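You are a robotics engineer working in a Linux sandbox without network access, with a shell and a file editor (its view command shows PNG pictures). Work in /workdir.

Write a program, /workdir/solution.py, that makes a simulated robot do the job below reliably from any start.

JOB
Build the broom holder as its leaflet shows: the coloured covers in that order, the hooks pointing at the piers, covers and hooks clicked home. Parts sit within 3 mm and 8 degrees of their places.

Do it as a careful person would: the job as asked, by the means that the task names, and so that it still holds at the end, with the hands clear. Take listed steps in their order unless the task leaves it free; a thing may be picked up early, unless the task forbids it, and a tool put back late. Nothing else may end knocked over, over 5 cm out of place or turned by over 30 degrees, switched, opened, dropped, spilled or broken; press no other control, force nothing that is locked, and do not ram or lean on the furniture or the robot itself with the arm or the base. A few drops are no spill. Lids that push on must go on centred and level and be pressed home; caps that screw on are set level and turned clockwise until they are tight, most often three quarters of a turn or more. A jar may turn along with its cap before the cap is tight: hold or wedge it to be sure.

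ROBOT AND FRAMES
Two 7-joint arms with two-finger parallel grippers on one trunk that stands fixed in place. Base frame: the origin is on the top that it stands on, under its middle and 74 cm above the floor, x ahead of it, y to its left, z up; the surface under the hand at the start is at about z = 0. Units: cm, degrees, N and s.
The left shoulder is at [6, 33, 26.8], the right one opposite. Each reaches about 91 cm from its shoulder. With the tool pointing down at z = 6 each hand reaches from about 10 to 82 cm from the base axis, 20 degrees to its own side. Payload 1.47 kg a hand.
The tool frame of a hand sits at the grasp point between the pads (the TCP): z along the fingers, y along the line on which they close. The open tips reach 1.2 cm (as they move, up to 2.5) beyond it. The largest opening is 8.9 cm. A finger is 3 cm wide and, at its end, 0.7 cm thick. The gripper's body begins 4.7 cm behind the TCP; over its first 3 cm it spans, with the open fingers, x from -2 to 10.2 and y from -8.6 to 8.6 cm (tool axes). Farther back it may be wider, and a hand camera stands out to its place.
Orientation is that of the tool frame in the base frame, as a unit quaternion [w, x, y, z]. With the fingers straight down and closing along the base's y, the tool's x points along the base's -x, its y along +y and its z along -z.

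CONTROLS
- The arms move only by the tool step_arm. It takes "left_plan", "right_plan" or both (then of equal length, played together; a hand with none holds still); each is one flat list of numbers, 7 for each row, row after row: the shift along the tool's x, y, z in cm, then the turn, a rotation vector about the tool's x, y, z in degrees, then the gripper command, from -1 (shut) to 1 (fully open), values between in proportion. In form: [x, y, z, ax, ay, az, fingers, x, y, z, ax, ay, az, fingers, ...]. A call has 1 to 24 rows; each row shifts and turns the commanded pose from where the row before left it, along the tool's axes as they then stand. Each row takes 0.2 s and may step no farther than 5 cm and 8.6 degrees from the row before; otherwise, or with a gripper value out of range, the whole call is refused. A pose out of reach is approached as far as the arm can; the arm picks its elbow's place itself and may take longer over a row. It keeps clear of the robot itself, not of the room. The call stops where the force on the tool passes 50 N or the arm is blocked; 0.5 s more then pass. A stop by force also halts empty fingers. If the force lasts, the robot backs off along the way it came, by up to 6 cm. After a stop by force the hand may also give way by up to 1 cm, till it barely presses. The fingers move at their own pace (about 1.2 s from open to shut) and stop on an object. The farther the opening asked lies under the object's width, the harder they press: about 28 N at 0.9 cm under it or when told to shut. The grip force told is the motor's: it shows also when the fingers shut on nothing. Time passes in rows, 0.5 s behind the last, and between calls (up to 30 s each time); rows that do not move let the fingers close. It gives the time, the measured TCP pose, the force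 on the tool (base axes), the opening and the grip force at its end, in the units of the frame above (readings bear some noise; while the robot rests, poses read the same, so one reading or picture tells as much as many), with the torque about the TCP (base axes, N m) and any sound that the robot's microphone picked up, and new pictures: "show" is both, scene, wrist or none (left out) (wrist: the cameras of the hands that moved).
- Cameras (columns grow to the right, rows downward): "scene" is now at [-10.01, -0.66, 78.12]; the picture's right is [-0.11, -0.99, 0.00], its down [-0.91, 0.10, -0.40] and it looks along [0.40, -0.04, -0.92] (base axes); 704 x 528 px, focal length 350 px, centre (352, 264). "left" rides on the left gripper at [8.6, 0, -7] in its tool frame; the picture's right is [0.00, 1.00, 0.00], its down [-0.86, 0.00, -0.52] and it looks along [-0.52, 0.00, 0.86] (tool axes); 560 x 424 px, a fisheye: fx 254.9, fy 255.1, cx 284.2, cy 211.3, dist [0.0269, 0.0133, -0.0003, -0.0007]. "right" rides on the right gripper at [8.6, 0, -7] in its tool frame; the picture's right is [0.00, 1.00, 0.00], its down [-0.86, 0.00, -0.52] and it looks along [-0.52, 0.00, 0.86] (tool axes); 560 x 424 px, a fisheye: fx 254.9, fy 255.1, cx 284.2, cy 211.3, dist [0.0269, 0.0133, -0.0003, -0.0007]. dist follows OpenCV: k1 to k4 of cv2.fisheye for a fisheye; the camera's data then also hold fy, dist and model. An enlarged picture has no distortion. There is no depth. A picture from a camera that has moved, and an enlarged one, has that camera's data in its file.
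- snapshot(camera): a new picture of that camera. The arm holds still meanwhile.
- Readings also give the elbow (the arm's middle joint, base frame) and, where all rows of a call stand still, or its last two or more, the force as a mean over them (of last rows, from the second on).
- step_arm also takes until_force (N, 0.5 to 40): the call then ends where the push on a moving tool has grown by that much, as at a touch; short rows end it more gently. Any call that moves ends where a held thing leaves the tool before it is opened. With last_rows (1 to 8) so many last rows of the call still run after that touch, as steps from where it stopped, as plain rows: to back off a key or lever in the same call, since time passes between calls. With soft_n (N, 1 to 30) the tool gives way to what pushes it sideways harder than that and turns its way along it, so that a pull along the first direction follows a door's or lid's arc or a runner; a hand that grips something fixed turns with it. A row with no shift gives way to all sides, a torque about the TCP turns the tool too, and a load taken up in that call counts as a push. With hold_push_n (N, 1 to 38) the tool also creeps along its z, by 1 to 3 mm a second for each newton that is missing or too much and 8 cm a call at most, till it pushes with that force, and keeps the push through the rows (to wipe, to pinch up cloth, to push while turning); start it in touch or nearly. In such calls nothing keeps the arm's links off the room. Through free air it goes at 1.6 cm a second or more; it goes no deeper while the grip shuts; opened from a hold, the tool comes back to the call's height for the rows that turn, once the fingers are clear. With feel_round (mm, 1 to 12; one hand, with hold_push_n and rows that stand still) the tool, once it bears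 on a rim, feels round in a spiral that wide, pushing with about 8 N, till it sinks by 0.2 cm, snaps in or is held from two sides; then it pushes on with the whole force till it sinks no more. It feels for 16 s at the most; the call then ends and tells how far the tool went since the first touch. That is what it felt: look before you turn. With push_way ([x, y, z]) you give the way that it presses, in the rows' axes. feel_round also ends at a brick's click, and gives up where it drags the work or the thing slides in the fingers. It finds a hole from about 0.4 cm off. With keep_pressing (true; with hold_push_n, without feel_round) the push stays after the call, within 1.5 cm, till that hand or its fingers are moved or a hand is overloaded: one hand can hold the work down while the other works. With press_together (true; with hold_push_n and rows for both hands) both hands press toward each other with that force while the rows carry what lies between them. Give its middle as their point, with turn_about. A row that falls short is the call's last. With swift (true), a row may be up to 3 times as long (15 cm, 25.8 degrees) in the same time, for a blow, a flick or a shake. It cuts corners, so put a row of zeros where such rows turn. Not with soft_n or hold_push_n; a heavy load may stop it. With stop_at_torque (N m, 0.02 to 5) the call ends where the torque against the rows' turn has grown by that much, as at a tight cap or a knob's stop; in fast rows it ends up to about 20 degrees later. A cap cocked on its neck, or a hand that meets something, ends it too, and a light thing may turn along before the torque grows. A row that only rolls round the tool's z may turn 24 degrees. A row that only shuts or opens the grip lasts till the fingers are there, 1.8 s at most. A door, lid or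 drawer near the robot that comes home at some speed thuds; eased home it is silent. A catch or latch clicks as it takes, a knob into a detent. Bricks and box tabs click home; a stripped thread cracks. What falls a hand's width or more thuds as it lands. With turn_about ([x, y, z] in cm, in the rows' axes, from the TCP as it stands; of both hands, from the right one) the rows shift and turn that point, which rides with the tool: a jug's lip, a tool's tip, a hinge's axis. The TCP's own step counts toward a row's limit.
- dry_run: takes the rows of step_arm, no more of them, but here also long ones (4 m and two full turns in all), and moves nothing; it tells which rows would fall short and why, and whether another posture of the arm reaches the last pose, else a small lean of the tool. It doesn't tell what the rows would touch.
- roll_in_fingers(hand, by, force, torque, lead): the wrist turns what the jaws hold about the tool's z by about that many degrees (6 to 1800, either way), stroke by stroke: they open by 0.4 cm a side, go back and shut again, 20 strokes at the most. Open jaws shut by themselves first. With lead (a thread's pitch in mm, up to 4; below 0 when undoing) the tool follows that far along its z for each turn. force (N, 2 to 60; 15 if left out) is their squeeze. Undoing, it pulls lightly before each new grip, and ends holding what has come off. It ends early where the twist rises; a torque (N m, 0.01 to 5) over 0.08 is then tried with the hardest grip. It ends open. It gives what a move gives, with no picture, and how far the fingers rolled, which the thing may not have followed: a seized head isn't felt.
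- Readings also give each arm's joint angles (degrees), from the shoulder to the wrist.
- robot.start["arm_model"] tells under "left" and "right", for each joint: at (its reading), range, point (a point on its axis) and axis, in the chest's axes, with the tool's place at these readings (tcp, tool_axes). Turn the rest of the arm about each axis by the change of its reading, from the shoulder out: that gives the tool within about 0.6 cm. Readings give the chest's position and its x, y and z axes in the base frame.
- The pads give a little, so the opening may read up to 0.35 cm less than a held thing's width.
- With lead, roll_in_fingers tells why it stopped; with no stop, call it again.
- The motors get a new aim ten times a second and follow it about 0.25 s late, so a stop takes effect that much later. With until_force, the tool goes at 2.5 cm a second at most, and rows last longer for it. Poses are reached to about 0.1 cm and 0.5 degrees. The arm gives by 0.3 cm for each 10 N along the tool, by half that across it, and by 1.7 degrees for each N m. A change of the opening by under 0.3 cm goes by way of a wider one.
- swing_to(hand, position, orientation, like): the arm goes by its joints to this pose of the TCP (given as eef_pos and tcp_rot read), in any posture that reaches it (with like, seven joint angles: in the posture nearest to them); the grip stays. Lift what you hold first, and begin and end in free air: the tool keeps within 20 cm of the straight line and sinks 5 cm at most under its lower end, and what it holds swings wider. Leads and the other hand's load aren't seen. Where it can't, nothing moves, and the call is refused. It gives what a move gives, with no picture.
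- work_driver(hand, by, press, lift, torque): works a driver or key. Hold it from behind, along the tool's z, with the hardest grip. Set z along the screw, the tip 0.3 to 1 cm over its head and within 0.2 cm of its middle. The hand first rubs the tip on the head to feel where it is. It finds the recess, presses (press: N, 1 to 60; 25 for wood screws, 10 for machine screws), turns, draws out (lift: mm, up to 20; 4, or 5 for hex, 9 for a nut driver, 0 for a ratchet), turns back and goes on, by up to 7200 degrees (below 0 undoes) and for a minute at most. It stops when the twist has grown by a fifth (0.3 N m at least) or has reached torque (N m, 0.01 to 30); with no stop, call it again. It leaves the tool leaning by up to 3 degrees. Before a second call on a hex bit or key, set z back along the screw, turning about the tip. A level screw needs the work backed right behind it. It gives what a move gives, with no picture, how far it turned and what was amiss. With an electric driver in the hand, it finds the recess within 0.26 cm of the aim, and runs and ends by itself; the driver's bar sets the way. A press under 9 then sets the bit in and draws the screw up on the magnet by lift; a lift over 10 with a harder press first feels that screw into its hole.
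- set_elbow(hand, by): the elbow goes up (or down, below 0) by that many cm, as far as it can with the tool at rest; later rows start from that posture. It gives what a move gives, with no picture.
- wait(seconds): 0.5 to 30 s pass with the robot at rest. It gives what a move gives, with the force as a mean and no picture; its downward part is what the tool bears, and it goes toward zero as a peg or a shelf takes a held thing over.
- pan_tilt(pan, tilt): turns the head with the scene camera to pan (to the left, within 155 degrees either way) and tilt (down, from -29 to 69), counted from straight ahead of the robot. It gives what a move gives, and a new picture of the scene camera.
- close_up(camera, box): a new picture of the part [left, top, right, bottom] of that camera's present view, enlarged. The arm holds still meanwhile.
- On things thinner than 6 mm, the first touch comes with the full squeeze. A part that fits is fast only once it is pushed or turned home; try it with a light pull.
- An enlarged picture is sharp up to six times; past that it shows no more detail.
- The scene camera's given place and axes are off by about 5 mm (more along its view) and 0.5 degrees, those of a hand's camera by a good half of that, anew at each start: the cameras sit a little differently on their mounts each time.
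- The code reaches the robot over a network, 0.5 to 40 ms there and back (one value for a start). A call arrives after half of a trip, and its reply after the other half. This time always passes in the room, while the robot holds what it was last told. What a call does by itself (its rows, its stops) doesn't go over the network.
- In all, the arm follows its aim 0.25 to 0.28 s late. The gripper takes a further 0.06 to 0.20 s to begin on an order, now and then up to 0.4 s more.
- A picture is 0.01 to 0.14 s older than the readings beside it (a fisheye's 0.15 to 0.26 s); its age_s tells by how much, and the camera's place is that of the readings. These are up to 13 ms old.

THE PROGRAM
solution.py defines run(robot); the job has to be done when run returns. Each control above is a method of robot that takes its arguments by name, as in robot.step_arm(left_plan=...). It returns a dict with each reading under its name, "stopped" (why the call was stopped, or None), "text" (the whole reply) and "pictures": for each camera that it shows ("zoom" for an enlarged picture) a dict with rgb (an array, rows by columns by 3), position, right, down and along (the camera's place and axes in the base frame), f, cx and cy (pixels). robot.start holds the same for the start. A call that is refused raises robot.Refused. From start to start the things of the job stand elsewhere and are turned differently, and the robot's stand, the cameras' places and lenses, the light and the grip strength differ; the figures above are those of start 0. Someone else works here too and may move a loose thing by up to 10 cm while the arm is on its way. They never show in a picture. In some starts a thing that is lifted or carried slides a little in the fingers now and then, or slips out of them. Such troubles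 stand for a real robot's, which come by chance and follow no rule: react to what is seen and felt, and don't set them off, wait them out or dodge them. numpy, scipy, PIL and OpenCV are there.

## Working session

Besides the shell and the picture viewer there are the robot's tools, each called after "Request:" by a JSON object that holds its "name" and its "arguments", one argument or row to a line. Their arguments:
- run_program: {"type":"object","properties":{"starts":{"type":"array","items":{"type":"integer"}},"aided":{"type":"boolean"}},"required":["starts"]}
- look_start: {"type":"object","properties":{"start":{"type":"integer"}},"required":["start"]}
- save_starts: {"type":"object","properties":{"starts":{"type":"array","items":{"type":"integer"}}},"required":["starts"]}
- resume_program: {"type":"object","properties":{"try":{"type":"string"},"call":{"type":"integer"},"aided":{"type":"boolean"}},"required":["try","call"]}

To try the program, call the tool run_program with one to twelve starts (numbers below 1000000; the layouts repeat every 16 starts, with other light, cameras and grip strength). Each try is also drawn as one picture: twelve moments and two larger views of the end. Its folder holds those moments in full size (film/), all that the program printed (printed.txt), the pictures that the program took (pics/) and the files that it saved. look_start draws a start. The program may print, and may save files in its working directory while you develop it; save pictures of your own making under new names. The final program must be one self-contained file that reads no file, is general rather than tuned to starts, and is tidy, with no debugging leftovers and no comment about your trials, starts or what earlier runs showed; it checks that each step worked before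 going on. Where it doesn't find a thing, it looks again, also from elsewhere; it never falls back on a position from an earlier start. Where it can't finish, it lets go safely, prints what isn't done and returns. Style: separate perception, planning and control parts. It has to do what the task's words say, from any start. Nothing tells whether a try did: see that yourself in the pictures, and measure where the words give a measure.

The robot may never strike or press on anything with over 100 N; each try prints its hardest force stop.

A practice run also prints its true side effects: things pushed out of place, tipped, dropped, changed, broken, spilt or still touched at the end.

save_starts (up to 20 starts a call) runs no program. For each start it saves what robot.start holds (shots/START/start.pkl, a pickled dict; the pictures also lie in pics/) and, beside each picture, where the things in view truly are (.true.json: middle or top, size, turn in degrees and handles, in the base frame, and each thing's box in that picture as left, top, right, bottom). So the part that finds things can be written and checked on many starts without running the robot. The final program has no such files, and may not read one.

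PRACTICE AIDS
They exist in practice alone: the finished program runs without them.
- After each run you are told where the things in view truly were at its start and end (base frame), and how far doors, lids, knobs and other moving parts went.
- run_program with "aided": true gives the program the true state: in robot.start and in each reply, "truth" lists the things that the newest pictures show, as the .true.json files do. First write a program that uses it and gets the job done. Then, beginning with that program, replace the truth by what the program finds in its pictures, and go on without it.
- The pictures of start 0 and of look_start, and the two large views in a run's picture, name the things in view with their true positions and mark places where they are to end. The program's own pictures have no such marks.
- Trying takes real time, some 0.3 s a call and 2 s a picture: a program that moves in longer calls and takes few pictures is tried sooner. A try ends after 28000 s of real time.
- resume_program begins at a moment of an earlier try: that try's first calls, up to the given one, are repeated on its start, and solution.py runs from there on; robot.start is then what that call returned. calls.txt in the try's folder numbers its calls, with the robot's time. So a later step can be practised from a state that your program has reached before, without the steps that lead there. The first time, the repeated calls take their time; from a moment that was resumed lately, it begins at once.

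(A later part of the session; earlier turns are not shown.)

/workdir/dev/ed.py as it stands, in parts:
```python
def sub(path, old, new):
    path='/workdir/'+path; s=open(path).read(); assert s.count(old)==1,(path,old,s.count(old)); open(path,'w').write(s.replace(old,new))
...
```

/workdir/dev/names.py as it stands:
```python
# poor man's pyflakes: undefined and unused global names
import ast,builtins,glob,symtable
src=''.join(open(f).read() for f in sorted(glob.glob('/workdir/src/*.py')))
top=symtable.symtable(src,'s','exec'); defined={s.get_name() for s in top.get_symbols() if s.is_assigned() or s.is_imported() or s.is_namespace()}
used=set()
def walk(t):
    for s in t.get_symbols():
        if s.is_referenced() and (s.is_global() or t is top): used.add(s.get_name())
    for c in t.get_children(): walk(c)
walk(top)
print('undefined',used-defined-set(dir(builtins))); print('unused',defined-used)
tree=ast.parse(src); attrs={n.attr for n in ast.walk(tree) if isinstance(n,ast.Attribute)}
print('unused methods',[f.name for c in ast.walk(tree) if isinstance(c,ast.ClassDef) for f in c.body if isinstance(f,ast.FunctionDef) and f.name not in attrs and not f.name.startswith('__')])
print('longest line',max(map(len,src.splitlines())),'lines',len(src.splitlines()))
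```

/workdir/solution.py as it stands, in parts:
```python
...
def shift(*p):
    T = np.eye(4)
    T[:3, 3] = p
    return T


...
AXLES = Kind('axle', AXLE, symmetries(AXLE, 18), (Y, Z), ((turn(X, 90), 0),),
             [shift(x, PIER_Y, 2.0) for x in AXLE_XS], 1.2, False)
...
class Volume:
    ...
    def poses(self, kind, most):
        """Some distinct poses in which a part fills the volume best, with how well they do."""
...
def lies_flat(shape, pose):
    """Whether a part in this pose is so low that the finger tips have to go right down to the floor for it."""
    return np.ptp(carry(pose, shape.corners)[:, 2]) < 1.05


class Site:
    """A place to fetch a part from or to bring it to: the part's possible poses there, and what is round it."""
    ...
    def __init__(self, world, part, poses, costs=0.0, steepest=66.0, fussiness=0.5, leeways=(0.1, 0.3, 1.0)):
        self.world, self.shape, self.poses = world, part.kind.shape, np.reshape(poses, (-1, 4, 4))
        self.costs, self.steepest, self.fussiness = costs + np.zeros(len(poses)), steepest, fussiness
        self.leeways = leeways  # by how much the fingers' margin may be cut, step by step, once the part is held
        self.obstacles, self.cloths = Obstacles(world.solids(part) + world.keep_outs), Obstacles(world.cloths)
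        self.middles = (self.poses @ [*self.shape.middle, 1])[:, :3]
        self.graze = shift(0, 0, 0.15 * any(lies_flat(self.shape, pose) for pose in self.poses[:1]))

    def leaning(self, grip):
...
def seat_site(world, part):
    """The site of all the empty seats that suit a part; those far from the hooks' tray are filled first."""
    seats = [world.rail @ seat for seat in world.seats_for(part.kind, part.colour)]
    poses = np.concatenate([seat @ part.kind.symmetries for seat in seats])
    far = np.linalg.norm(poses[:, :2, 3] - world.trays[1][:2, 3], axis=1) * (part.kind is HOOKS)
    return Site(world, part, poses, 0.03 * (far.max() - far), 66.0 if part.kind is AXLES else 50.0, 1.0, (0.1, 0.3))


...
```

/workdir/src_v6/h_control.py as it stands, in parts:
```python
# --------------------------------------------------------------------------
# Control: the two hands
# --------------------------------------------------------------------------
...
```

Request:
{"name": "run_program", "arguments": {
  "starts": [250,252],
  "aided": true
}}

```text
start 250: the program ran to its end; ended at 1061 s after 556 calls; force stops 0; side effects: none; picture: runs/037_start250/film.png
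truly, at the start (base frame, cm): holder rail middle [32.2, 0.1, 3.5], turned 19.0 degrees; steel axle middle [30.4, 41.6, 2.9], turned -91.0 degrees; rubber roller middle [22.9, 16.1, 1.4], turned -91.0 degrees; steel axle middle [30.4, 37.2, 2.9], turned -91.0 degrees; rubber roller middle [47.6, 17.9, 1.4], turned 138.0 degrees; steel axle middle [30.3, 32.8, 2.9], turned -91.0 degrees; rubber roller middle [50.4, 28.4, 1.8], turned -100.0 degrees; steel axle middle [30.3, 28.4, 2.9], turned -91.0 degrees; rubber roller middle [17.2, 28.8, 1.4], turned -64.0 degrees; red cover middle [46.8, -34.2, 1.0], turned 48.0 degrees; yellow cover middle [47.1, -14.8, 0.6], turned -167.0 degrees; green cover middle [40.3, -35.7, 1.0], turned -90.0 degrees; blue cover middle [40.3, -27.3, 1.0], turned -90.0 degrees; cloth hook middle [31.1, -14.6, 2.3], turned -168.0 degrees; cloth hook middle [17.9, -21.9, 2.3], turned 74.0 degrees; cloth hook middle [19.3, -27.4, 2.3], turned -105.0 degrees
truly, at the end (base frame, cm): holder rail middle [32.0, 1.3, 3.5], turned 16.0 degrees; steel axle middle [21.0, -0.3, 4.5], turned -15.0 degrees; rubber roller middle [22.9, 16.1, 1.4], turned -91.0 degrees; steel axle middle [28.8, 1.9, 4.5], turned -89.0 degrees; rubber roller middle [47.6, 17.9, 1.4], turned 138.0 degrees; steel axle middle [44.1, 6.2, 4.5], turned 70.0 degrees; rubber roller middle [50.5, 28.1, 1.8], turned -99.0 degrees; steel axle middle [36.4, 4.0, 4.5], turned -66.0 degrees; rubber roller middle [17.2, 28.8, 1.4], turned -64.0 degrees; red cover middle [46.8, -34.2, 1.0], turned 48.0 degrees; yellow cover middle [47.1, -14.8, 0.6], turned -167.0 degrees; green cover middle [40.3, -35.7, 1.0], turned -90.0 degrees; blue cover middle [40.3, -27.3, 1.0], turned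 -90.0 degrees; cloth hook middle [31.1, -14.6, 2.3], turned -168.0 degrees; cloth hook middle [17.9, -21.9, 2.3], turned 74.0 degrees; cloth hook middle [19.3, -27.4, 2.3], turned -105.0 degrees
Trying again: the axle was not where it had been.
Trying again: the axle was not gripped.
Trying again: the axle was not where it had been.
Trying again: the axle lay too tight to be gripped.
Not done: 4 of the rollers are not fitted.
Not done: 4 of the covers are not fitted.
Not done: 5 of the hooks are not fitted.

start 252: the program ran to its end; ended at 1366 s after 725 calls; force stops 0; side effects: none; picture: runs/037_start252/film.png
truly, at the start (base frame, cm): holder rail middle [26.3, 1.2, 3.5], turned 73.0 degrees; steel axle middle [26.2, 40.8, 2.9], turned -86.0 degrees; rubber roller middle [37.2, 39.5, 1.8], turned 87.0 degrees; steel axle middle [26.5, 36.4, 2.9], turned -86.0 degrees; rubber roller middle [45.4, 41.1, 1.8], turned -104.0 degrees; steel axle middle [26.8, 32.0, 2.9], turned -86.0 degrees; rubber roller middle [41.5, 19.6, 1.4], turned -133.0 degrees; steel axle middle [27.1, 27.6, 2.9], turned -86.0 degrees; rubber roller middle [46.9, 7.6, 1.4], turned -53.0 degrees; red cover middle [47.3, -35.7, 1.0], turned -90.0 degrees; yellow cover middle [46.0, -16.8, 0.6], turned -64.0 degrees; green cover middle [40.3, -35.7, 1.0], turned -90.0 degrees; blue cover middle [40.3, -27.3, 1.0], turned -90.0 degrees; cloth hook middle [14.6, -23.2, 2.3], turned 168.0 degrees; cloth hook middle [16.7, -32.4, 2.3], turned 170.0 degrees; cloth hook middle [25.8, -32.3, 2.7], turned -12.0 degrees
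truly, at the end (base frame, cm): holder rail middle [26.3, 1.2, 3.5], turned 73.0 degrees; steel axle middle [26.4, 6.4, 4.5], turned -138.0 degrees; rubber roller middle [37.7, 39.3, 1.8], turned 88.0 degrees; steel axle middle [28.8, 14.0, 4.5], turned -39.0 degrees; rubber roller middle [45.9, 40.9, 1.8], turned -103.0 degrees; steel axle middle [24.1, 33.2, 0.8], turned -170.0 degrees; rubber roller middle [41.5, 19.6, 1.4], turned -133.0 degrees; steel axle middle [27.0, 24.9, 0.8], turned 96.0 degrees; rubber roller middle [46.9, 7.6, 1.4], turned -53.0 degrees; red cover middle [47.3, -35.7, 1.0], turned -90.0 degrees; yellow cover middle [46.0, -16.8, 0.6], turned -64.0 degrees; green cover middle [40.3, -35.7, 1.0], turned -90.0 degrees; blue cover middle [40.3, -27.3, 1.0], turned -90.0 degrees; cloth hook middle [14.6, -23.2, 2.3], turned 168.0 degrees; cloth hook middle [16.7, -32.4, 2.3], turned 170.0 degrees; cloth hook middle [25.8, -32.3, 2.7], turned -12.0 degrees
Trying again: no axle is found that can be gripped.
Trying again: the axle was not where it had been.
Trying again: the axle lay too tight to be gripped.
Trying again: the axle was not gripped.
Trying again: the axle lay too tight to be gripped.
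Trying again: no axle is found that can be gripped.
Not done: 2 of the axles are not fitted.
Not done: 4 of the rollers are not fitted.
Not done: 4 of the covers are not fitted.
Not done: 5 of the hooks are not fitted.
```

```bash
cd /workdir; for s in 250 252; do echo == $s; grep -v "REFUSED\|sight_rail\|bring#\|fetch#\|no travel" runs/037_start$s/trace.txt | cut -c1-175 | grep -v "approach#.*-> $\|approach#.*grip(" | sed -n 2,90p; done
```

```text
== 250
[ 137 c69 v20] survey#0 -> rail [32.15  0.12 -0.  ] 19.1 ['red', 'yellow', 'green', 'blue'] {'axle': 4, 'roller': 4, 'cover': 4, 'hook': 0}
[ 153 c72 v20] pick#2 axle@[30.2 28.4  2.8] left grip(w0.8 c0.47) at[30.41 26.98  4.7 ] tilt60
[ 155 c74 v21]  confirm#3 left axle@[30.2 28.4  2.8] -> d[ 0.07 -0.    0.09] share 0.89
[ 170 c82 v21]     touch step_arm 2.0 [41.66 25.68  4.3 ] F [0.1, -0.4, 0.2]
[ 172 c84 v21] INJECT laid [39.77 25.71  0.8 ]
[ 180 c87 v21] pick#6 axle@[30.4 41.6  2.8] left grip(w0.8 c0.48) at[30.67 43.1   4.76] tilt60
[ 182 c89 v22]  confirm#7 left axle@[30.4 41.6  2.8] -> d[ 0.06 -0.1  -0.11] share 0.89
[ 199 c99 v22]     touch step_arm 2.0 [32.4  43.95  4.3 ] F [0.1, -0.4, 0.2]
[ 202 c101 v22] INJECT laid [30.43 44.    0.8 ]
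[ 206 c103 v22] pick#10 axle@[30.2 32.7  2.8] left grip(w0.8 c0.61) at[31.76 32.72  4.79] tilt45
[ 209 c105 v23]  confirm#11 left axle@[30.2 32.7  2.8] -> d[ 0.24 -0.54 -0.04] share 0.91
[ 224 c113 v23]     touch step_arm 2.0 [32.58 34.95  4.47] F [1.0, 0.1, -0.2]
[ 227 c115 v23] INJECT laid [31.93 32.98  0.8 ]
[ 227 c115 v23] look_for#13 axle@[31.9 33.   0.8]
[ 249 c127 v27]  inspect#14 [31.93 32.98  0.8 ] steel -> [] best 0.63
[ 249 c127 v27] look_for#15 axle@[30.4 44.   0.8]
[ 275 c139 v31]  inspect#16 [30.43 44.    0.8 ] steel -> axle@[30.1 43.4  0.8][-0.02] best 0.64
[ 275 c139 v31] look_for#17 axle@[39.8 25.7  0.8]
[ 303 c151 v35]  inspect#18 [39.77 25.71  0.8 ] steel -> axle@[40.1 25.4  0.8][-0.0] best 0.85
[ 303 c151 v35] survey#19 
[ 406 c201 v51]  inspect#20 [ 31.   -14.5    2.16] steel -> [] best 0.41
[ 432 c214 v55]  inspect#21 [ 19.   -27.25   2.09] steel -> [] best 0.38
[ 460 c227 v59]  inspect#22 [ 18.5  -22.     2.12] steel -> [] best 0.41
[ 483 c239 v63]  inspect#23 [ 33.25 -26.25   2.14] steel -> [] best 0.37
[ 509 c253 v67]  inspect#24 [30.46 30.05  2.5 ] steel -> [] best 0.61
[ 529 c265 v71]  inspect#25 [15.18 -5.76  4.5 ] steel -> axle@[16.1 -7.8  2.1][-0.05] best 0.61
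[ 529 c265 v71] survey#19 -> rail [32.2   0.11 -0.  ] 19.0 ['red', 'yellow', 'green', 'blue'] {'axle': 4, 'roller': 4, 'cover': 4, 'hook': 0}
[ 535 c267 v71]  pick#28 axle@[30.1 36.9  2.8] left grip(w0.8 c0.53) at[30.28 37.12  5.08] tilt15
[ 537 c269 v72]   confirm#29 SETBACK the axle was not where it had been [0.38]
[ 537 c269 v72]   pick#28 SETBACK the axle was not where it had been [0.38]
[ 537 c269 v72] look_for#30 axle@[30.1 36.9  2.8]
[ 556 c281 v76]  inspect#31 [30.14 36.87  2.85] steel -> axle@[31.9 32.9  1.1][0.01] best 0.75
[ 576 c284 v76]  pick#39 axle@[31.9 32.9  1.1] left grip(w4.9 c2.24) at[33.48 32.98  2.92] tilt2
[ 578 c286 v77]   confirm#40 left axle@[31.9 32.9  1.1] -> d[ 0.24 -0.16  0.57] share 0.86
[ 586 c290 v77]  put_down#41 left 
[ 594 c294 v78]   sight_load#43 left -> d[-0.   -0.   -0.18  0.13  0.02  0.06] share 0.95/0.95 n1 w4.9 tilt15 TRUE [ 0.   -0.01 -0.07] [0.8, 0.8, 4.9]
[ 597 c296 v78]       touch step_arm 2.5 [51.93 51.58  2.9 ] F [-0.9, -0.4, 0.5]
[ 599 c298 v78] look_for#44 axle@[51.  51.   0.4]
[ 621 c311 v82]  inspect#45 [51.  51.   0.4] steel -> axle@[51.  51.   0.4][-0.0] best 0.92
[ 635 c315 v82]  pick#48 axle@[51.  51.   0.4] left grip(w0.8 c1.89) at[49.55 53.21  2.61] tilt60
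[ 638 c317 v83]   confirm#49 left axle@[51.  51.   0.4] -> d[ 0.02 -0.02 -0.02] share 0.68
[ 645 c320 v83]       touch step_arm 1.5 [49.51 53.19  2.67] F [-0.1, 0.1, 0.3]
[ 650 c322 v83] insert#50 left
[ 660 c327 v84]  sight_load#52 left -> d[ 0.02 -0.    0.01  0.04  0.07 -0.  ] share 0.88/0.88 n1 w0.8 tilt30 TRUE [0.02 0.03 0.01] [0.8, 0.8, 4.9]
[ 667 c330 v85]      touch step_arm 4.0 [43.53  3.48  7.07] F [-1.0, 0.7, 0.5]
[ 667 c330 v85]  push#54 left T[43.6   3.43  7.09] False -> -0.02
[ 673 c334 v86]  sits_home#55  axle@[13.   1.4  4.4] -> True d[-0.03  0.01  0.01 -0.19 -0.09 -0.  ] share 0.92
[ 688 c337 v86]  pick#62 axle@[40.1 25.4  0.8] left grip(w4.9 c1.80) at[40.07 26.7   2.7 ] tilt2
[ 689 c339 v87]   confirm#63 left axle@[40.1 25.4  0.8] -> d[-0.04  0.01 -0.01] share 0.97
[ 701 c342 v87]  put_down#64 left 
[ 712 c346 v88]   sight_load#66 left -> d[ 0.    0.   -0.   -0.13 -0.01 -0.1 ] share 0.96/0.96 n1 w4.9 tilt0 TRUE [-0.02 -0.03  0.01] [0.8, 0.8, 4.9]
[ 716 c348 v88]       touch step_arm 2.5 [40.17 37.46  2.84] F [0.4, -0.4, 0.5]
[ 719 c350 v88] look_for#67 axle@[39.  37.5  0.8]
[ 739 c362 v92]  inspect#68 [39.  37.5  0.8] steel -> axle@[39.  37.5  0.8][-0.0] best 0.87
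[ 747 c365 v92]  pick#72 axle@[39.  37.5  0.8] left grip(w0.8 c2.54) at[38.82 40.03  3.37] tilt45
[ 749 c367 v93]   confirm#73 left axle@[39.  37.5  0.8] -> d[-0.06  0.13 -0.07] share 0.83
[ 754 c371 v93]       touch step_arm 1.5 [38.82 40.14  3.37] F [-0.4, -0.2, -0.2]
[ 759 c373 v93] insert#74 left
[ 765 c378 v94]  sight_load#76 left -> d[-0.   -0.01 -0.01  0.22 -0.05 -0.  ] share 0.72/0.72 n1 w0.8 tilt45 TRUE [ 0.02 -0.01 -0.11] [0.8, 0.8, 4.9]
[ 769 c381 v95]      touch step_arm 4.0 [35.99  0.61  7.12] F [0.0, -0.5, 0.8]
[ 769 c381 v95]  push#78 left T[35.96  0.6   7.02] False -> 0.10
[ 774 c385 v96]  sits_home#79  axle@[5.  1.4 4.4] -> True d[-0.02 -0.01 -0.05  0.35 -0.03  0.02] share 0.81
[ 787 c389 v96]  pick#85 axle@[16.1 -7.8  2.1] left grip(w4.9 c2.96) at[14.62 -8.4   4.17] tilt3
[ 789 c391 v97]   confirm#86 left axle@[16.1 -7.8  2.1] -> d[ 0.04 -0.03 -0.58] share 0.64
[ 794 c395 v97]   pick#85 SETBACK the axle was not gripped [0.64]
[ 794 c395 v97] look_for#87 axle@[16.1 -7.9  2.1]
[ 814 c407 v101]  inspect#88 [16.1  -7.87  2.08] steel -> [] best 0.55
[ 814 c407 v101] survey#89 
[ 882 c445 v113] survey#89 -> rail [31.99  1.3  -0.  ] 15.7 ['red', 'yellow', 'green', 'blue'] {'axle': 2, 'roller': 4, 'cover': 4, 'hook': 0}
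[ 896 c450 v113]  pick#92 axle@[30.1 36.8  2.8] left grip(w0.8 c0.53) at[30.32 37.02  5.08] tilt15
[ 898 c452 v114]   confirm#93 SETBACK the axle was not where it had been [0.45]
[ 898 c452 v114]   pick#92 SETBACK the axle was not where it had been [0.45]
[ 898 c452 v114] look_for#94 axle@[30.1 36.8  2.8]
[ 914 c464 v118]  inspect#95 [30.1  36.83  2.85] steel -> axle@[30.2 36.7  2.8][0.99] best 0.84
[ 918 c466 v118]  pick#98 axle@[30.2 36.7  2.8] left grip(w0.8 c0.53) at[30.24 36.91  5.05] tilt11
[ 919 c468 v119]   confirm#99 left axle@[30.2 36.7  2.8] -> d[ 0.02  0.03 -0.28] share 0.91
[ 926 c471 v119] insert#100 left
[ 931 c475 v120]  sight_load#102 left -> d[-0.01  0.    0.05 -0.02  0.05 -0.  ] share 0.88/0.88 n1 w0.8 tilt15 TRUE [-0.05 -0.04  0.03] [0.8, 0.8, 4.9]
[ 937 c478 v121]      touch step_arm 4.0 [28.97  1.96  6.58] F [-0.2, 0.0, 0.1]
[ 937 c478 v121]  push#104 left T[28.99  1.98  6.56] False -> 0.02
[ 941 c482 v122]  sits_home#105  axle@[-3.   1.4  4.4] -> True d[-0.01 -0.   -0.03  0.27 -0.17  0.01] share 0.87
[ 943 c482 v122]  free_up#110 axle@[30.1 43.4  0.8]
[ 981 c487 v123]   confirm#111 left axle@[30.1 43.4  0.8] -> d[-0.03  0.23  0.18] share 0.57
[ 985 c489 v123]       touch step_arm 2.0 [30.22 44.21  4.01] F [0.5, -0.1, -0.4]
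[ 988 c491 v123]   free_up#110 SETBACK the axle lay too tight to be gripped [0.57]
[ 988 c491 v123] look_for#112 axle@[29.8 44.6  0.8]
[1008 c503 v127]  inspect#113 [29.82 44.64  0.8 ] steel -> axle@[30.2 42.7  0.8][-0.01] best 0.72
[1018 c506 v127]  pick#117 axle@[30.2 42.7  0.8] left grip(w4.9 c2.02) at[30.32 42.05  3.06] tilt14
[1019 c508 v128]   confirm#118 left axle@[30.2 42.7  0.8] -> d[-0.01  0.06 -0.37] share 0.96
== 252
[ 135 c69 v20] survey#0 -> rail [26.3   1.17 -0.  ] 73.3 ['red', 'yellow', 'green', 'blue'] {'axle': 4, 'roller': 4, 'cover': 4, 'hook': 0}
[ 150 c73 v20] pick#2 axle@[26.2 40.8  2.8] left grip(w0.8 c0.47) at[26.36 42.24  4.7 ] tilt60
[ 153 c75 v21]  confirm#3 left axle@[26.2 40.8  2.8] -> d[ 0.    0.01 -0.14] share 0.90
[ 168 c83 v21]     touch step_arm 2.0 [38.46 44.2   4.3 ] F [0.7, 0.0, 0.0]
[ 170 c85 v21] INJECT laid [36.51 44.1   0.8 ]
[ 174 c87 v21] pick#6 axle@[26.8 32.   2.8] left grip(w0.8 c0.59) at[27.76 32.11  5.19] tilt30
[ 176 c89 v22]  confirm#7 left axle@[26.8 32.   2.8] -> d[ 0.18  0.08 -0.05] share 0.91
[ 192 c98 v22]     touch step_arm 2.0 [23.17 36.4   3.61] F [-0.5, 0.7, 0.5]
[ 195 c100 v22] INJECT laid [22.95 33.97  0.8 ]
[ 201 c103 v22] pick#10 axle@[27.1 27.6  2.8] left grip(w0.8 c0.48) at[28.45 28.26  4.76] tilt60
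[ 203 c105 v23]  confirm#11 left axle@[27.1 27.6  2.8] -> d[ 0.06  0.06 -0.14] share 0.89
[ 224 c113 v23]     touch step_arm 2.0 [29.19 25.42  4.3 ] F [1.1, 0.7, 1.0]
[ 226 c115 v23] INJECT laid [27.24 25.24  0.8 ]
[ 226 c115 v23] look_for#13 axle@[27.2 25.2  0.8]
[ 250 c127 v27]  inspect#14 [27.24 25.24  0.8 ] steel -> axle@[26.1 26.   0.9][0.02] best 0.62
[ 250 c127 v27] look_for#15 axle@[23.  34.   0.8]
[ 277 c139 v31]  inspect#16 [22.95 33.97  0.8 ] steel -> axle@[22.8 34.8  0.8][0.07] best 0.69
[ 277 c139 v31] look_for#17 axle@[36.5 44.1  0.8]
[ 299 c151 v35]  inspect#18 [36.51 44.1   0.8 ] steel -> axle@[36.4 42.6  0.8][0.01] best 0.84
[ 305 c153 v35]  pick#21 axle@[26.5 36.4  2.8] left grip(w0.8 c0.53) at[26.78 36.44  5.08] tilt15
[ 306 c155 v36]   confirm#22 left axle@[26.5 36.4  2.8] -> d[ 0.16 -0.13 -0.  ] share 0.54
[ 315 c159 v36] insert#23 left
[ 320 c163 v37]  sight_load#25 left -> d[-0.   -0.   -0.06 -0.04  0.07 -0.  ] share 0.85/0.85 n1 w0.8 tilt15 TRUE [ 0.02 -0.07  0.  ] [0.8, 0.8, 4.9]
[ 325 c166 v38]      touch step_arm 4.0 [28.99 14.35  6.59] F [-0.5, 0.0, 0.9]
[ 325 c166 v38]  push#27 left T[28.94 14.31  6.68] False -> -0.09
[ 329 c170 v39]  sits_home#28  axle@[13.   1.4  4.4] -> True d[ 0.02 -0.01 -0.09  0.06 -0.01  0.12] share 0.87
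[ 342 c173 v39]  pick#34 axle@[36.4 42.6  0.8] left grip(w4.9 c1.60) at[36.36 42.3   2.71] tilt2
[ 344 c175 v40]   confirm#35 left axle@[36.4 42.6  0.8] -> d[-0.08 -0.26  0.95] share 0.78
[ 356 c179 v40]  put_down#36 left 
[ 366 c183 v41]   sight_load#38 left -> d[-0.01 -0.01  0.09  0.05  0.07 -0.04] share 0.84/0.84 n1 w4.9 tilt0 TRUE [-0.2  -0.11 -0.11] [0.8, 0.8, 4.9]
[ 370 c185 v41]       touch step_arm 2.5 [49.27 56.86  2.38] F [-0.3, 0.6, 0.9]
[ 373 c187 v41] look_for#39 axle@[49.5 57.   0.4]
[ 395 c199 v45]  inspect#40 [49.5 57.   0.4] steel -> axle@[49.4 56.9  0.4][-0.0] best 0.91
[ 404 c203 v45]  pick#43 axle@[49.4 56.9  0.4] left grip(w0.8 c3.27) at[48.85 58.67  2.79] tilt60
[ 406 c205 v46]   confirm#44 left axle@[49.4 56.9  0.4] -> d[-0.02  0.08  0.05] share 0.85
[ 412 c208 v46]       touch step_arm 1.5 [48.79 58.77  2.82] F [0.2, -0.1, 0.8]
[ 416 c210 v46] insert#45 left
[ 424 c215 v47]  sight_load#47 left -> d[-0.01 -0.   -0.16 -0.07  0.06  0.  ] share 0.76/0.76 n1 w0.8 tilt30 TRUE [-0.02  0.    0.13] [0.8, 0.8, 4.9]
[ 429 c218 v48]      touch step_arm 4.0 [28.02  4.57  6.37] F [0.2, -0.4, 1.0]
[ 429 c218 v48]  push#49 left T[28.12  4.57  6.45] False -> -0.08
[ 435 c222 v49]  sits_home#50  axle@[5.  1.4 4.4] -> True d[-0.03 -0.02 -0.05 -0.17 -0.19 -0.05] share 0.94
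[ 439 c222 v49]  free_up#58 axle@[22.8 34.8  0.8]
[ 499 c224 v49]  free_up#59 axle@[26.1 26.   0.9]
[ 503 c224 v49] survey#60 
[ 606 c277 v65]  inspect#61 [ 16.75 -32.25   2.11] steel -> [] best 0.37
[ 641 c292 v69]  inspect#62 [ 15.  -23.    2.1] steel -> [] best 0.49
[ 666 c304 v73]  inspect#63 [ 33.   -24.25   2.16] steel -> [] best 0.50
[ 690 c316 v77]  inspect#64 [ 35.5  -38.     1.91] steel -> [] best 0.50
[ 719 c329 v81]  inspect#65 [27.17 29.82  2.5 ] steel -> axle@[23.4 34.   0.8][-0.05] best 0.67
[ 742 c341 v85]  inspect#66 [26.62 38.6   2.5 ] steel -> [] best 0.67
[ 766 c355 v89]  inspect#67 [ 21.13 -16.1    4.5 ] steel -> [] best 0.59
[ 789 c367 v93]  inspect#68 [ 22.85 -10.35   4.5 ] steel -> [] best 0.47
[ 808 c379 v97]  inspect#69 [24.57 -4.61  4.5 ] steel -> [] best 0.34
[ 830 c391 v101]  inspect#70 [26.29  1.14  4.5 ] steel -> [] best 0.36
[ 850 c403 v105]  inspect#71 [28.    6.89  4.5 ] steel -> [] best 0.43
[ 869 c415 v109]  inspect#72 [29.72 12.64  4.5 ] steel -> [] best 0.39
[ 891 c430 v113]  inspect#73 [31.44 18.39  4.5 ] steel -> [] best 0.59
[ 891 c430 v113] survey#60 -> rail [26.29  1.14 -0.  ] 73.4 ['red', 'yellow', 'green', 'blue'] {'axle': 1, 'roller': 4, 'cover': 4, 'hook': 0}
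[ 893 c430 v113]  free_up#78 axle@[23.4 34.   0.8]
[ 941 c434 v114]   confirm#79 SETBACK the axle was not where it had been [0.48]
[ 941 c434 v114]   free_up#78 SETBACK the axle was not where it had been [0.48]
[ 941 c434 v114] look_for#80 axle@[23.4 34.   0.8]
[ 963 c446 v118]  inspect#81 [23.43 33.98  0.8 ] steel -> axle@[23.4 33.9  1. ][0.01] best 0.68
[ 975 c446 v118]  free_up#86 axle@[23.4 33.9  1. ]
[ 990 c450 v119]   confirm#87 left axle@[23.4 33.9  1. ] -> d[ 0.45  0.31 -1.55] share 0.90
[ 996 c453 v119]       touch step_arm 4.0 [25.2  35.14  3.56] F [-0.2, 0.2, 0.1]
[ 998 c454 v119]   free_up#86 SETBACK the axle lay too tight to be gripped [0.9]
[ 998 c454 v119] look_for#88 axle@[24.6 31.7  1. ]
[1017 c466 v123]  inspect#89 [24.62 31.67  1.02] steel -> axle@[23.9 33.9  0.8] axle@[23.8 34.2  1.9][0.0, -0.03] best 0.84
[1023 c469 v123]  pick#92 axle@[23.8 34.2  1.9] left grip(w0.8 c1.27) at[24.56 32.15  4.  ] tilt45
[1025 c471 v124]   confirm#93 left axle@[23.8 34.2  1.9] -> d[ 0.46 -0.43  0.49] share 0.71
[1029 c475 v124]       touch step_arm 1.5 [25.07 31.69  4.09] F [0.3, -0.1, 0.2]
[1033 c478 v124]   pick#92 SETBACK the axle was not gripped [0.71]
[1033 c478 v124] look_for#94 axle@[24.2 33.7  1.9]
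[1051 c490 v128]  inspect#95 [24.2  33.72  1.86] steel -> [] best 0.65
[1051 c490 v128] survey#96 
[1132 c541 v144]  inspect#97 [ 15.   -23.25   2.05] steel -> [] best 0.40
[1159 c555 v148]  inspect#98 [ 17.   -32.     2.09] steel -> [] best 0.41
[1182 c567 v152]  inspect#99 [ 32.5  -24.     2.17] steel -> [] best 0.41
[1207 c582 v156]  inspect#100 [ 13.25 -25.75   1.65] steel -> [] best 0.40
[1229 c595 v160]  inspect#101 [27.5  29.66  2.5 ] steel -> [] best 0.64
[1248 c607 v164]  inspect#102 [26.89 38.44  2.5 ] steel -> [] best 0.61
[1274 c620 v168]  inspect#103 [ 21.15 -16.12   4.5 ] steel -> [] best 0.67
[1294 c632 v172]  inspect#104 [ 22.87 -10.37   4.5 ] steel -> [] best 0.70
[1315 c644 v176]  inspect#105 [24.59 -4.62  4.5 ] steel -> [] best 0.35
[1337 c656 v180]  inspect#106 [26.31  1.13  4.5 ] steel -> [] best 0.57
[1361 c668 v184]  inspect#107 [28.02  6.87  4.5 ] steel -> [] best 0.38
[1388 c680 v188]  inspect#108 [29.74 12.62  4.5 ] steel -> [] best 0.71
[1413 c695 v192]  inspect#109 [31.46 18.37  4.5 ] steel -> [] best 0.63
```

```bash
cd /workdir; cat > /tmp/e.py <<'E'
exec(open('/workdir/dev/ed.py').read())
sub(G,'''        self.graze = shift(0, 0, 0.15 * any(lies_flat(self.shape, pose) for pose in self.poses[:1]))
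''','''        flat = any(lies_flat(self.shape, pose) for pose in self.poses[:1])
        self.graze = shift(0, 0, 0.15 * flat)  # lets the finger tips touch the floor for a flat part
''')
sub(G,'''    return Site(world, part, poses, 0.03 * (far.max() - far), 66.0 if part.kind is AXLES else 50.0, 1.0, (0.1, 0.3))
''','''    steepest = 66.0 if part.kind is AXLES else 50.0
    return Site(world, part, poses, 0.03 * (far.max() - far), steepest, fussiness=1.0, leeways=(0.1, 0.3))
''')
E
python3 /tmp/e.py; python3 dev/names.py; cat src/0_head.py | head -3; cat src/*.py > solution.py; python3 -c "import solution; print(solution.run)"; head -20 solution.py; grep -n "print(\|open(\|truth" solution.py; rm -rf src_v7; cp -r src src_v7; md5sum solution.py
```

```text
undefined set()
unused {'run', 'SOCKET_Y', 'PIER_Y'}
unused methods []
longest line 133 lines 2362
import contextlib
import functools
import heapq
<function run at 0x7f8fc40f8ea0>
import contextlib
import functools
import heapq
import itertools
from collections import Counter
from dataclasses import dataclass

import cv2
import numpy as np
from scipy import ndimage
from scipy.spatial import ConvexHull
from scipy.spatial.transform import Rotation

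# --------------------------------------------------------------------------
# Geometry.  Poses are 4 x 4 matrices; units are cm, degrees and newtons.
# --------------------------------------------------------------------------

X, Y, Z = np.eye(3)


637:    def footprint(self, solids, margin=0.0):
1077:        taken = top.footprint(self.tall_things() + self.lying(), 1.2) | top.footprint(self.on_rail(), 0.5)
1088:        return find_spots(top, material, free & ~top.footprint(busy, 1.0), 4) + along_rack + along_rail
1096:        self.cloths = find_cloths(top, self.open_table(top) & ~top.footprint(self.furnishings()))
2337:                print(f'Trying again: {setback}.')
2352:                print(f'Not done: {len(self.world.seats_for(kind))} of the {kind.name}s are not fitted.')
2354:            print('Not done: not all covers and hooks were heard to click home.')
8b1d82f74d1b4d10e7c336eba9003c35  solution.py
```

```bash
cd /workdir; cat > /tmp/h.txt <<'E'
"""Builds the broom holder as its leaflet shows: axles, rollers, covers and hooks, in that order.

Perception fits the edges of known shapes to the hand cameras' pictures and keeps a model of the table.  Planning picks
the views, the grips and the arms' routes in that model.  Control moves one hand at a time, checks each step by sight,
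touch and sound, and looks again wherever something is not as expected.
"""

E
cat /tmp/h.txt src/0_head.py > /tmp/h2.txt; mv /tmp/h2.txt src/0_head.py; sed -i 's/^# Control: the two hands/# Control 1: the two hands/' src/h_control.py; cat src/*.py > solution.py; python3 -c "import solution; print(solution.run)"; grep -n "^# [A-Z]" solution.py | cut -c1-150; rm -rf src_v7; cp -r src src_v7; md5sum solution.py
```

```text
<function run at 0x7f9bd17ecea0>
22:# Geometry.  Poses are 4 x 4 matrices; units are cm, degrees and newtons.
137:# Models: the kit, what stands round it, and the gripper
149:# The rail's x runs from the pier that has no stud to the far end, its y from the sockets to the piers.
162:# Each part's origin is the middle of its underside as it is fitted; a hook's nose points along y.
208:# By the material that a search goes for: the tint by which it shows from near, and the kinds made of it.
236:# The leaflet's origin is the middle of its lower edge; it leans back along x.  SHEET has x to the reader's right.
242:# Kept clear of, in the leaflet's frame: the walls behind and beside the table, and the shelf above it.
293:# Perception 1: pictures, and fitting the edges of a known shape to them
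548:# Perception 2: colours, and finding things in a top view made of many pictures
964:# Perception 3: what is known of the table
1130:# Planning 1: arm postures and collision-free routes
1319:# Planning 2: where to look from, how to grip, and where to put things down
1667:# Control 1: the two hands
1866:# Control 2: getting about and looking
2024:# Control 3: picking, fitting and checking, in the order of the leaflet
966fdf5d07a0b7a5c32afa28c9e9083f  solution.py
```

Request:
{"name": "run_program", "arguments": {
  "starts": [1008,1009,1010,1011]
}}

```text
start 1008: the program ran to its end; ended at 1269 s after 785 calls; force stops 0; side effects: none; picture: runs/038_start1008/film.png
truly, at the start (base frame, cm): holder rail middle [27.2, -5.2, 3.5], turned -91.0 degrees; steel axle middle [18.3, 35.1, 2.9], turned -90.0 degrees; rubber roller middle [4.3, 13.4, 1.4], turned 140.0 degrees; steel axle middle [18.3, 30.7, 2.9], turned -90.0 degrees; rubber roller middle [38.1, 6.4, 1.4], turned 0.0 degrees; steel axle middle [18.3, 26.3, 2.9], turned -90.0 degrees; rubber roller middle [45.0, 25.3, 1.4], turned 67.0 degrees; steel axle middle [18.3, 21.9, 2.9], turned -90.0 degrees; rubber roller middle [37.4, -11.3, 1.4], turned -148.0 degrees; red cover middle [44.7, -40.4, 0.6], turned -168.0 degrees; yellow cover middle [37.3, -32.3, 1.0], turned -90.0 degrees; green cover middle [35.5, -42.0, 1.0], turned 140.0 degrees; blue cover middle [27.4, -29.3, 1.0], turned -90.0 degrees; cloth hook middle [14.6, -28.6, 2.7], turned 1.0 degrees; cloth hook middle [15.5, -37.0, 2.1], turned 0.0 degrees; cloth hook middle [15.7, -44.7, 2.7], turned 75.0 degrees
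truly, at the end (base frame, cm): holder rail middle [27.1, -5.3, 3.5], turned -91.0 degrees; steel axle middle [28.8, 5.6, 4.5], turned -62.0 degrees; rubber roller middle [28.6, -2.5, 4.6], turned 73.0 degrees; steel axle middle [28.6, -2.4, 4.5], turned -161.0 degrees; rubber roller middle [28.4, -10.4, 4.6], turned 71.0 degrees; steel axle middle [28.4, -10.4, 4.5], turned -122.0 degrees; rubber roller middle [28.7, 5.7, 4.6], turned 56.0 degrees; steel axle middle [28.3, -18.4, 4.5], turned -41.0 degrees; rubber roller middle [28.2, -18.4, 4.6], turned -104.0 degrees; red cover middle [28.7, 4.1, 6.6], turned -92.0 degrees; yellow cover middle [28.5, -3.9, 6.6], turned -91.0 degrees; green cover middle [28.4, -11.9, 6.6], turned 89.0 degrees; blue cover middle [28.2, -19.9, 6.6], turned -91.0 degrees; cloth hook middle [24.8, 10.7, 4.4], turned -92.0 degrees; cloth hook middle [24.3, -13.3, 4.4], turned -91.0 degrees; cloth hook middle [24.5, -5.3, 4.4], turned -91.0 degrees
Trying again: the roller was not gripped.
Trying again: the hook was not gripped.

start 1009: the program ran to its end; ended at 782 s after 497 calls; force stops 0; side effects: none; picture: runs/038_start1009/film.png
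truly, at the start (base frame, cm): holder rail middle [37.5, 1.7, 3.5], turned -89.0 degrees; steel axle middle [30.3, 41.4, 2.9], turned -92.0 degrees; rubber roller middle [50.9, 27.2, 1.8], turned -162.0 degrees; steel axle middle [30.2, 37.0, 2.9], turned -92.0 degrees; rubber roller middle [17.3, 15.3, 1.4], turned -161.0 degrees; steel axle middle [30.1, 32.6, 2.9], turned -92.0 degrees; rubber roller middle [48.7, 3.9, 1.4], turned -134.0 degrees; steel axle middle [29.9, 28.2, 2.9], turned -92.0 degrees; rubber roller middle [21.0, 36.4, 1.4], turned -124.0 degrees; red cover middle [49.3, -39.5, 1.0], turned -98.0 degrees; yellow cover middle [48.9, -31.0, 1.0], turned -94.0 degrees; green cover middle [41.2, -38.9, 1.0], turned -94.0 degrees; blue cover middle [41.9, -30.5, 1.0], turned -94.0 degrees; cloth hook middle [29.3, -18.4, 2.3], turned -87.0 degrees; cloth hook middle [29.4, -33.7, 2.8], turned -94.0 degrees; cloth hook middle [16.2, -27.4, 2.3], turned 17.0 degrees
truly, at the end (base frame, cm): holder rail middle [37.7, 1.7, 3.5], turned -89.0 degrees; steel axle middle [39.1, 12.7, 4.5], turned 142.0 degrees; rubber roller middle [39.2, 4.8, 4.6], turned 170.0 degrees; steel axle middle [39.1, 4.7, 4.5], turned -140.0 degrees; rubber roller middle [39.2, -3.2, 4.6], turned -165.0 degrees; steel axle middle [39.2, -3.3, 4.5], turned -179.0 degrees; rubber roller middle [39.3, -11.2, 4.6], turned -41.0 degrees; steel axle middle [39.2, -11.3, 4.5], turned -140.0 degrees; rubber roller middle [39.1, 12.7, 4.6], turned -29.0 degrees; red cover middle [39.0, 11.2, 6.6], turned -89.0 degrees; yellow cover middle [39.1, 3.2, 6.6], turned -90.0 degrees; green cover middle [39.2, -4.8, 6.6], turned -90.0 degrees; blue cover middle [39.3, -12.8, 6.6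], turned -90.0 degrees; cloth hook middle [34.9, 17.7, 4.4], turned -89.0 degrees; cloth hook middle [35.1, 1.7, 4.4], turned -89.0 degrees; cloth hook middle [35.2, -14.3, 4.4], turned -89.0 degrees

start 1010: the program ran to its end; ended at 6242 s after 3785 calls; force stops 0; side effects: none; picture: runs/038_start1010/film.png
truly, at the start (base frame, cm): holder rail middle [36.8, -18.7, 3.5], turned -88.0 degrees; steel axle middle [28.3, 20.1, 2.9], turned -90.0 degrees; rubber roller middle [47.5, -4.6, 1.4], turned 90.0 degrees; steel axle middle [28.3, 15.7, 2.9], turned -90.0 degrees; rubber roller middle [49.8, -12.1, 1.4], turned 157.0 degrees; steel axle middle [28.3, 11.3, 2.9], turned -90.0 degrees; rubber roller middle [14.6, 22.2, 1.4], turned 46.0 degrees; steel axle middle [28.3, 6.9, 2.9], turned -90.0 degrees; rubber roller middle [11.3, 9.3, 1.4], turned -171.0 degrees; red cover middle [46.3, -57.7, 1.0], turned -62.0 degrees; yellow cover middle [47.3, -47.3, 1.0], turned -90.0 degrees; green cover middle [40.3, -55.7, 1.0], turned -90.0 degrees; blue cover middle [40.3, -47.3, 1.0], turned -90.0 degrees; cloth hook middle [23.2, -39.1, 2.3], turned -59.0 degrees; cloth hook middle [17.8, -52.8, 2.3], turned -10.0 degrees; cloth hook middle [29.3, -59.4, 2.7], turned -126.0 degrees
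truly, at the end (base frame, cm): holder rail middle [36.8, -18.7, 3.5], turned -88.0 degrees; steel axle middle [37.8, -7.7, 4.5], turned -177.0 degrees; rubber roller middle [38.7, -31.7, 4.6], turned 119.0 degrees; steel axle middle [38.2, -15.6, 4.5], turned -118.0 degrees; rubber roller middle [38.4, -23.6, 4.6], turned 65.0 degrees; steel axle middle [38.4, -23.7, 4.5], turned -98.0 degrees; rubber roller middle [37.8, -7.7, 4.6], turned 1.0 degrees; steel axle middle [38.7, -31.7, 4.5], turned -57.0 degrees; rubber roller middle [8.1, 1.9, 1.4], turned -172.0 degrees; red cover middle [46.3, -57.7, 1.0], turned -62.0 degrees; yellow cover middle [47.3, -47.3, 1.0], turned -90.0 degrees; green cover middle [40.3, -55.7, 1.0], turned -90.0 degrees; blue cover middle [40.3, -47.3, 1.0], turned -90.0 degrees; cloth hook middle [23.2, -39.1, 2.3], turned -59.0 degrees; cloth hook middle [17.8, -52.8, 2.3], turned -10.0 degrees; cloth hook middle [29.3, -59.4, 2.7], turned -126.0 degrees
Trying again: the roller was not gripped.
Trying again: no roller is found that can be gripped.
Trying again: no roller is found that can be gripped.
Trying again: no roller is found that can be gripped.
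Trying again: no roller is found that can be gripped.
Trying again: no roller is found that can be gripped.
Trying again: no roller is found that can be gripped.
Trying again: no roller is found that can be gripped.
Trying again: no roller is found that can be gripped.
Trying again: no roller is found that can be gripped.
Trying again: no roller is found that can be gripped.
Trying again: no roller is found that can be gripped.
Trying again: no roller is found that can be gripped.
Trying again: no roller is found that can be gripped.
Trying again: no roller is found that can be gripped.
Trying again: no roller is found that can be gripped.
Trying again: no roller is found that can be gripped.
Trying again: no roller is found that can be gripped.
Trying again: no roller is found that can be gripped.
Trying again: no roller is found that can be gripped.
Trying again: no roller is found that can be gripped.
Trying again: no roller is found that can be gripped.
Trying again: no roller is found that can be gripped.
Trying again: no roller is found that can be gripped.
Trying again: no roller is found that can be gripped.
Trying again: no roller is found that can be gripped.
Trying again: no roller is found that can be gripped.
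Trying again: no roller is found that can be gripped.
Trying again: no roller is found that can be gripped.
Trying again: no roller is found that can be gripped.
Trying again: no roller is found that can be gripped.
Trying again: no roller is found that can be gripped.
Trying again: no roller is found that can be gripped.
Trying again: no roller is found that can be gripped.
Trying again: no roller is found that can be gripped.
Trying again: no roller is found that can be gripped.
Trying again: no roller is found that can be gripped.
Trying again: no roller is found that can be gripped.
Trying again: no roller is found that can be gripped.
Trying again: no roller is found that can be gripped.
Not done: 1 of the rollers are not fitted.
Not done: 4 of the covers are not fitted.
Not done: 5 of the hooks are not fitted.

start 1011: the program ran to its end; ended at 1048 s after 642 calls; force stops 0; side effects: none; picture: runs/038_start1011/film.png
truly, at the start (base frame, cm): holder rail middle [27.7, 6.1, 3.5], turned 143.0 degrees; steel axle middle [28.3, 40.1, 2.9], turned -90.0 degrees; rubber roller middle [40.1, 48.2, 1.4], turned -55.0 degrees; steel axle middle [28.3, 35.7, 2.9], turned -90.0 degrees; rubber roller middle [27.1, 45.6, 1.4], turned 127.0 degrees; steel axle middle [28.3, 31.3, 2.9], turned -90.0 degrees; rubber roller middle [41.8, 34.9, 1.8], turned -122.0 degrees; steel axle middle [28.3, 26.9, 2.9], turned -90.0 degrees; rubber roller middle [36.9, 41.4, 1.8], turned 24.0 degrees; red cover middle [46.3, -44.6, 0.6], turned 125.0 degrees; yellow cover middle [47.0, -24.5, 1.0], turned 170.0 degrees; green cover middle [40.3, -35.7, 1.0], turned -90.0 degrees; blue cover middle [40.4, -27.3, 1.0], turned -91.0 degrees; cloth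 hook middle [28.6, -19.6, 2.3], turned -143.0 degrees; cloth hook middle [16.3, -28.1, 2.3], turned -63.0 degrees; cloth hook middle [25.7, -37.8, 1.2], turned 98.0 degrees
truly, at the end (base frame, cm): holder rail middle [27.8, 6.3, 3.5], turned 143.0 degrees; steel axle middle [35.7, -1.5, 4.5], turned -167.0 degrees; rubber roller middle [35.7, -1.5, 4.6], turned -73.0 degrees; steel axle middle [29.3, 3.3, 4.5], turned -128.0 degrees; rubber roller middle [29.4, 3.3, 4.6], turned 11.0 degrees; steel axle middle [22.9, 8.2, 4.5], turned -108.0 degrees; rubber roller middle [16.6, 13.0, 4.6], turned -141.0 degrees; steel axle middle [16.6, 13.0, 4.5], turned -108.0 degrees; rubber roller middle [22.9, 8.2, 4.6], turned 46.0 degrees; red cover middle [34.5, -0.6, 6.6], turned 142.0 degrees; yellow cover middle [28.1, 4.2, 6.6], turned 142.0 degrees; green cover middle [21.7, 9.1, 6.6], turned -38.0 degrees; blue cover middle [15.4, 13.9, 6.6], turned -38.0 degrees; cloth hook middle [23.0, 13.2, 4.4], turned 143.0 degrees; cloth hook middle [42.1, -1.4, 4.4], turned 142.0 degrees; cloth hook middle [16.7, 18.1, 4.4], turned 143.0 degrees
```

View /workdir/runs/038_start1010/film.png

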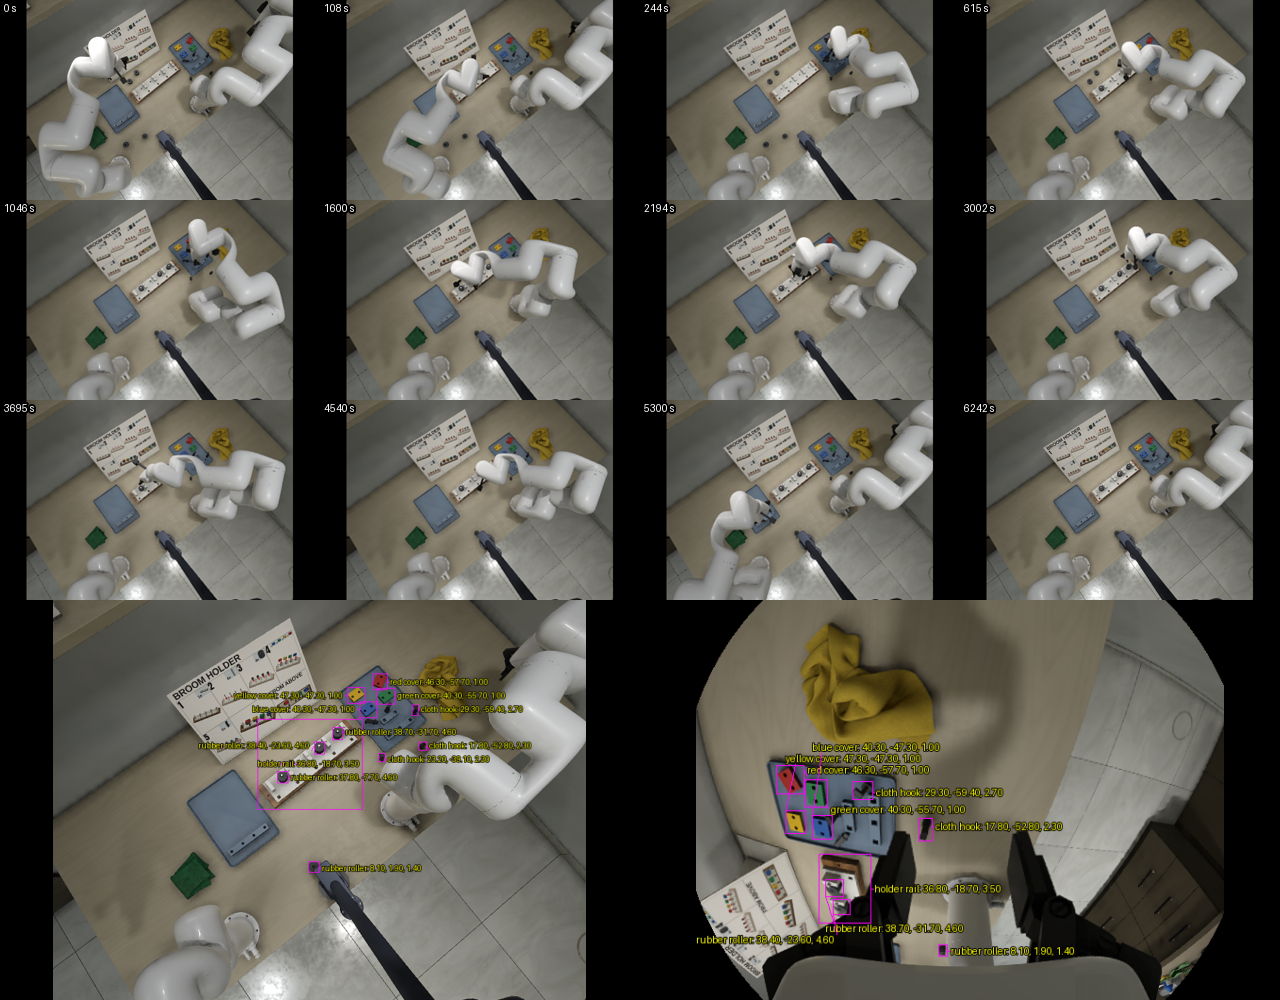

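```bash
cd /workdir; ls runs/038_start1010 | head; ls runs/038_start1010/pics | wc -l; wc -l runs/038_start1010/calls.txt; sed -n 1,3p runs/038_start1010/calls.txt | cut -c1-250; grep -n "close_up\|snapshot" runs/038_start1010/calls.txt | sed -n 60,135p | cut -c1-130; ls runs/038_start1010/pics | sed -n 120,140p; cat $(ls runs/038_start1010/pics/*.json | sed -n 100p)
```

```text
calls.txt
film
film.png
pics
printed.txt
solution.py
2272
3768 runs/038_start1010/calls.txt
1 1.2 s step_arm
2 1.9 s step_arm
3 4.2 s swing_to
261:261 452.5 s close_up
266:266 458.5 s close_up
274:274 471.8 s close_up
277:277 475.7 s close_up
281:281 481.8 s close_up
285:285 488.3 s close_up
288:288 492.9 s snapshot
291:291 496.7 s snapshot
294:294 499.7 s snapshot
297:297 502.7 s snapshot
300:300 508.3 s snapshot
303:303 512.0 s snapshot
308:308 522.3 s snapshot
311:311 526.0 s snapshot
314:314 528.9 s snapshot
317:317 531.9 s snapshot
320:320 537.5 s snapshot
323:323 540.3 s snapshot
326:326 553.9 s close_up
329:329 559.2 s close_up
332:332 562.6 s close_up
335:335 566.2 s close_up
339:339 573.4 s close_up
342:342 578.1 s close_up
345:345 582.2 s close_up
348:348 589.4 s close_up
353:353 598.9 s close_up
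356:356 603.1 s close_up
359:359 606.3 s close_up
362:362 612.7 s close_up
365:365 616.0 s close_up
368:368 620.8 s close_up
371:371 624.3 s close_up
374:374 627.6 s close_up
377:377 631.5 s close_up
380:380 634.9 s close_up
383:383 638.0 s close_up
386:386 642.2 s close_up
392:392 650.2 s close_up
399:399 664.9 s close_up
400:400 665.5 s snapshot
406:406 675.8 s close_up
411:411 684.3 s close_up
418:418 698.6 s close_up
419:419 699.4 s snapshot
425:425 709.8 s close_up
430:430 719.4 s snapshot
433:433 723.1 s snapshot
436:436 726.1 s snapshot
439:439 729.0 s snapshot
442:442 734.6 s snapshot
445:445 738.2 s snapshot
450:450 748.2 s snapshot
453:453 752.0 s snapshot
456:456 755.0 s snapshot
459:459 758.1 s snapshot
462:462 763.7 s snapshot
465:465 766.8 s snapshot
470:470 790.4 s close_up
473:473 795.1 s close_up
476:476 798.9 s close_up
479:479 805.7 s close_up
483:483 813.2 s close_up
486:486 816.5 s close_up
489:489 823.1 s close_up
492:492 826.9 s close_up
495:495 830.5 s close_up
498:498 834.1 s close_up
501:501 840.3 s close_up
504:504 844.2 s close_up
507:507 848.8 s close_up
510:510 853.5 s close_up
513:513 856.9 s close_up
516:516 860.0 s close_up
520:520 868.5 s snapshot
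523:523 872.3 s snapshot
1126_zoom.png
1129_zoom.json
1129_zoom.png
1133_zoom.json
1133_zoom.png
1136_zoom.json
1136_zoom.png
1139_zoom.json
1139_zoom.png
1142_zoom.json
1142_zoom.png
1145_left.json
1145_left.png
1148_left.json
1148_left.png
1151_left.json
1151_left.png
1154_left.json
1154_left.png
1158_left.json
1158_left.png
{"position": [23.28, -50.94, 28.0], "right": [-0.6396, 0.7687, 0.0001], "down": [0.7303, 0.6075, 0.3125], "along": [0.2402, 0.1999, -0.95], "f": 254.9, "cx": 284.2, "cy": 211.3, "fy": 255.1, "dist": [0.0269, 0.0133, -0.0003, -0.0007], "model": "fisheye", "age_s": 0.188}
```

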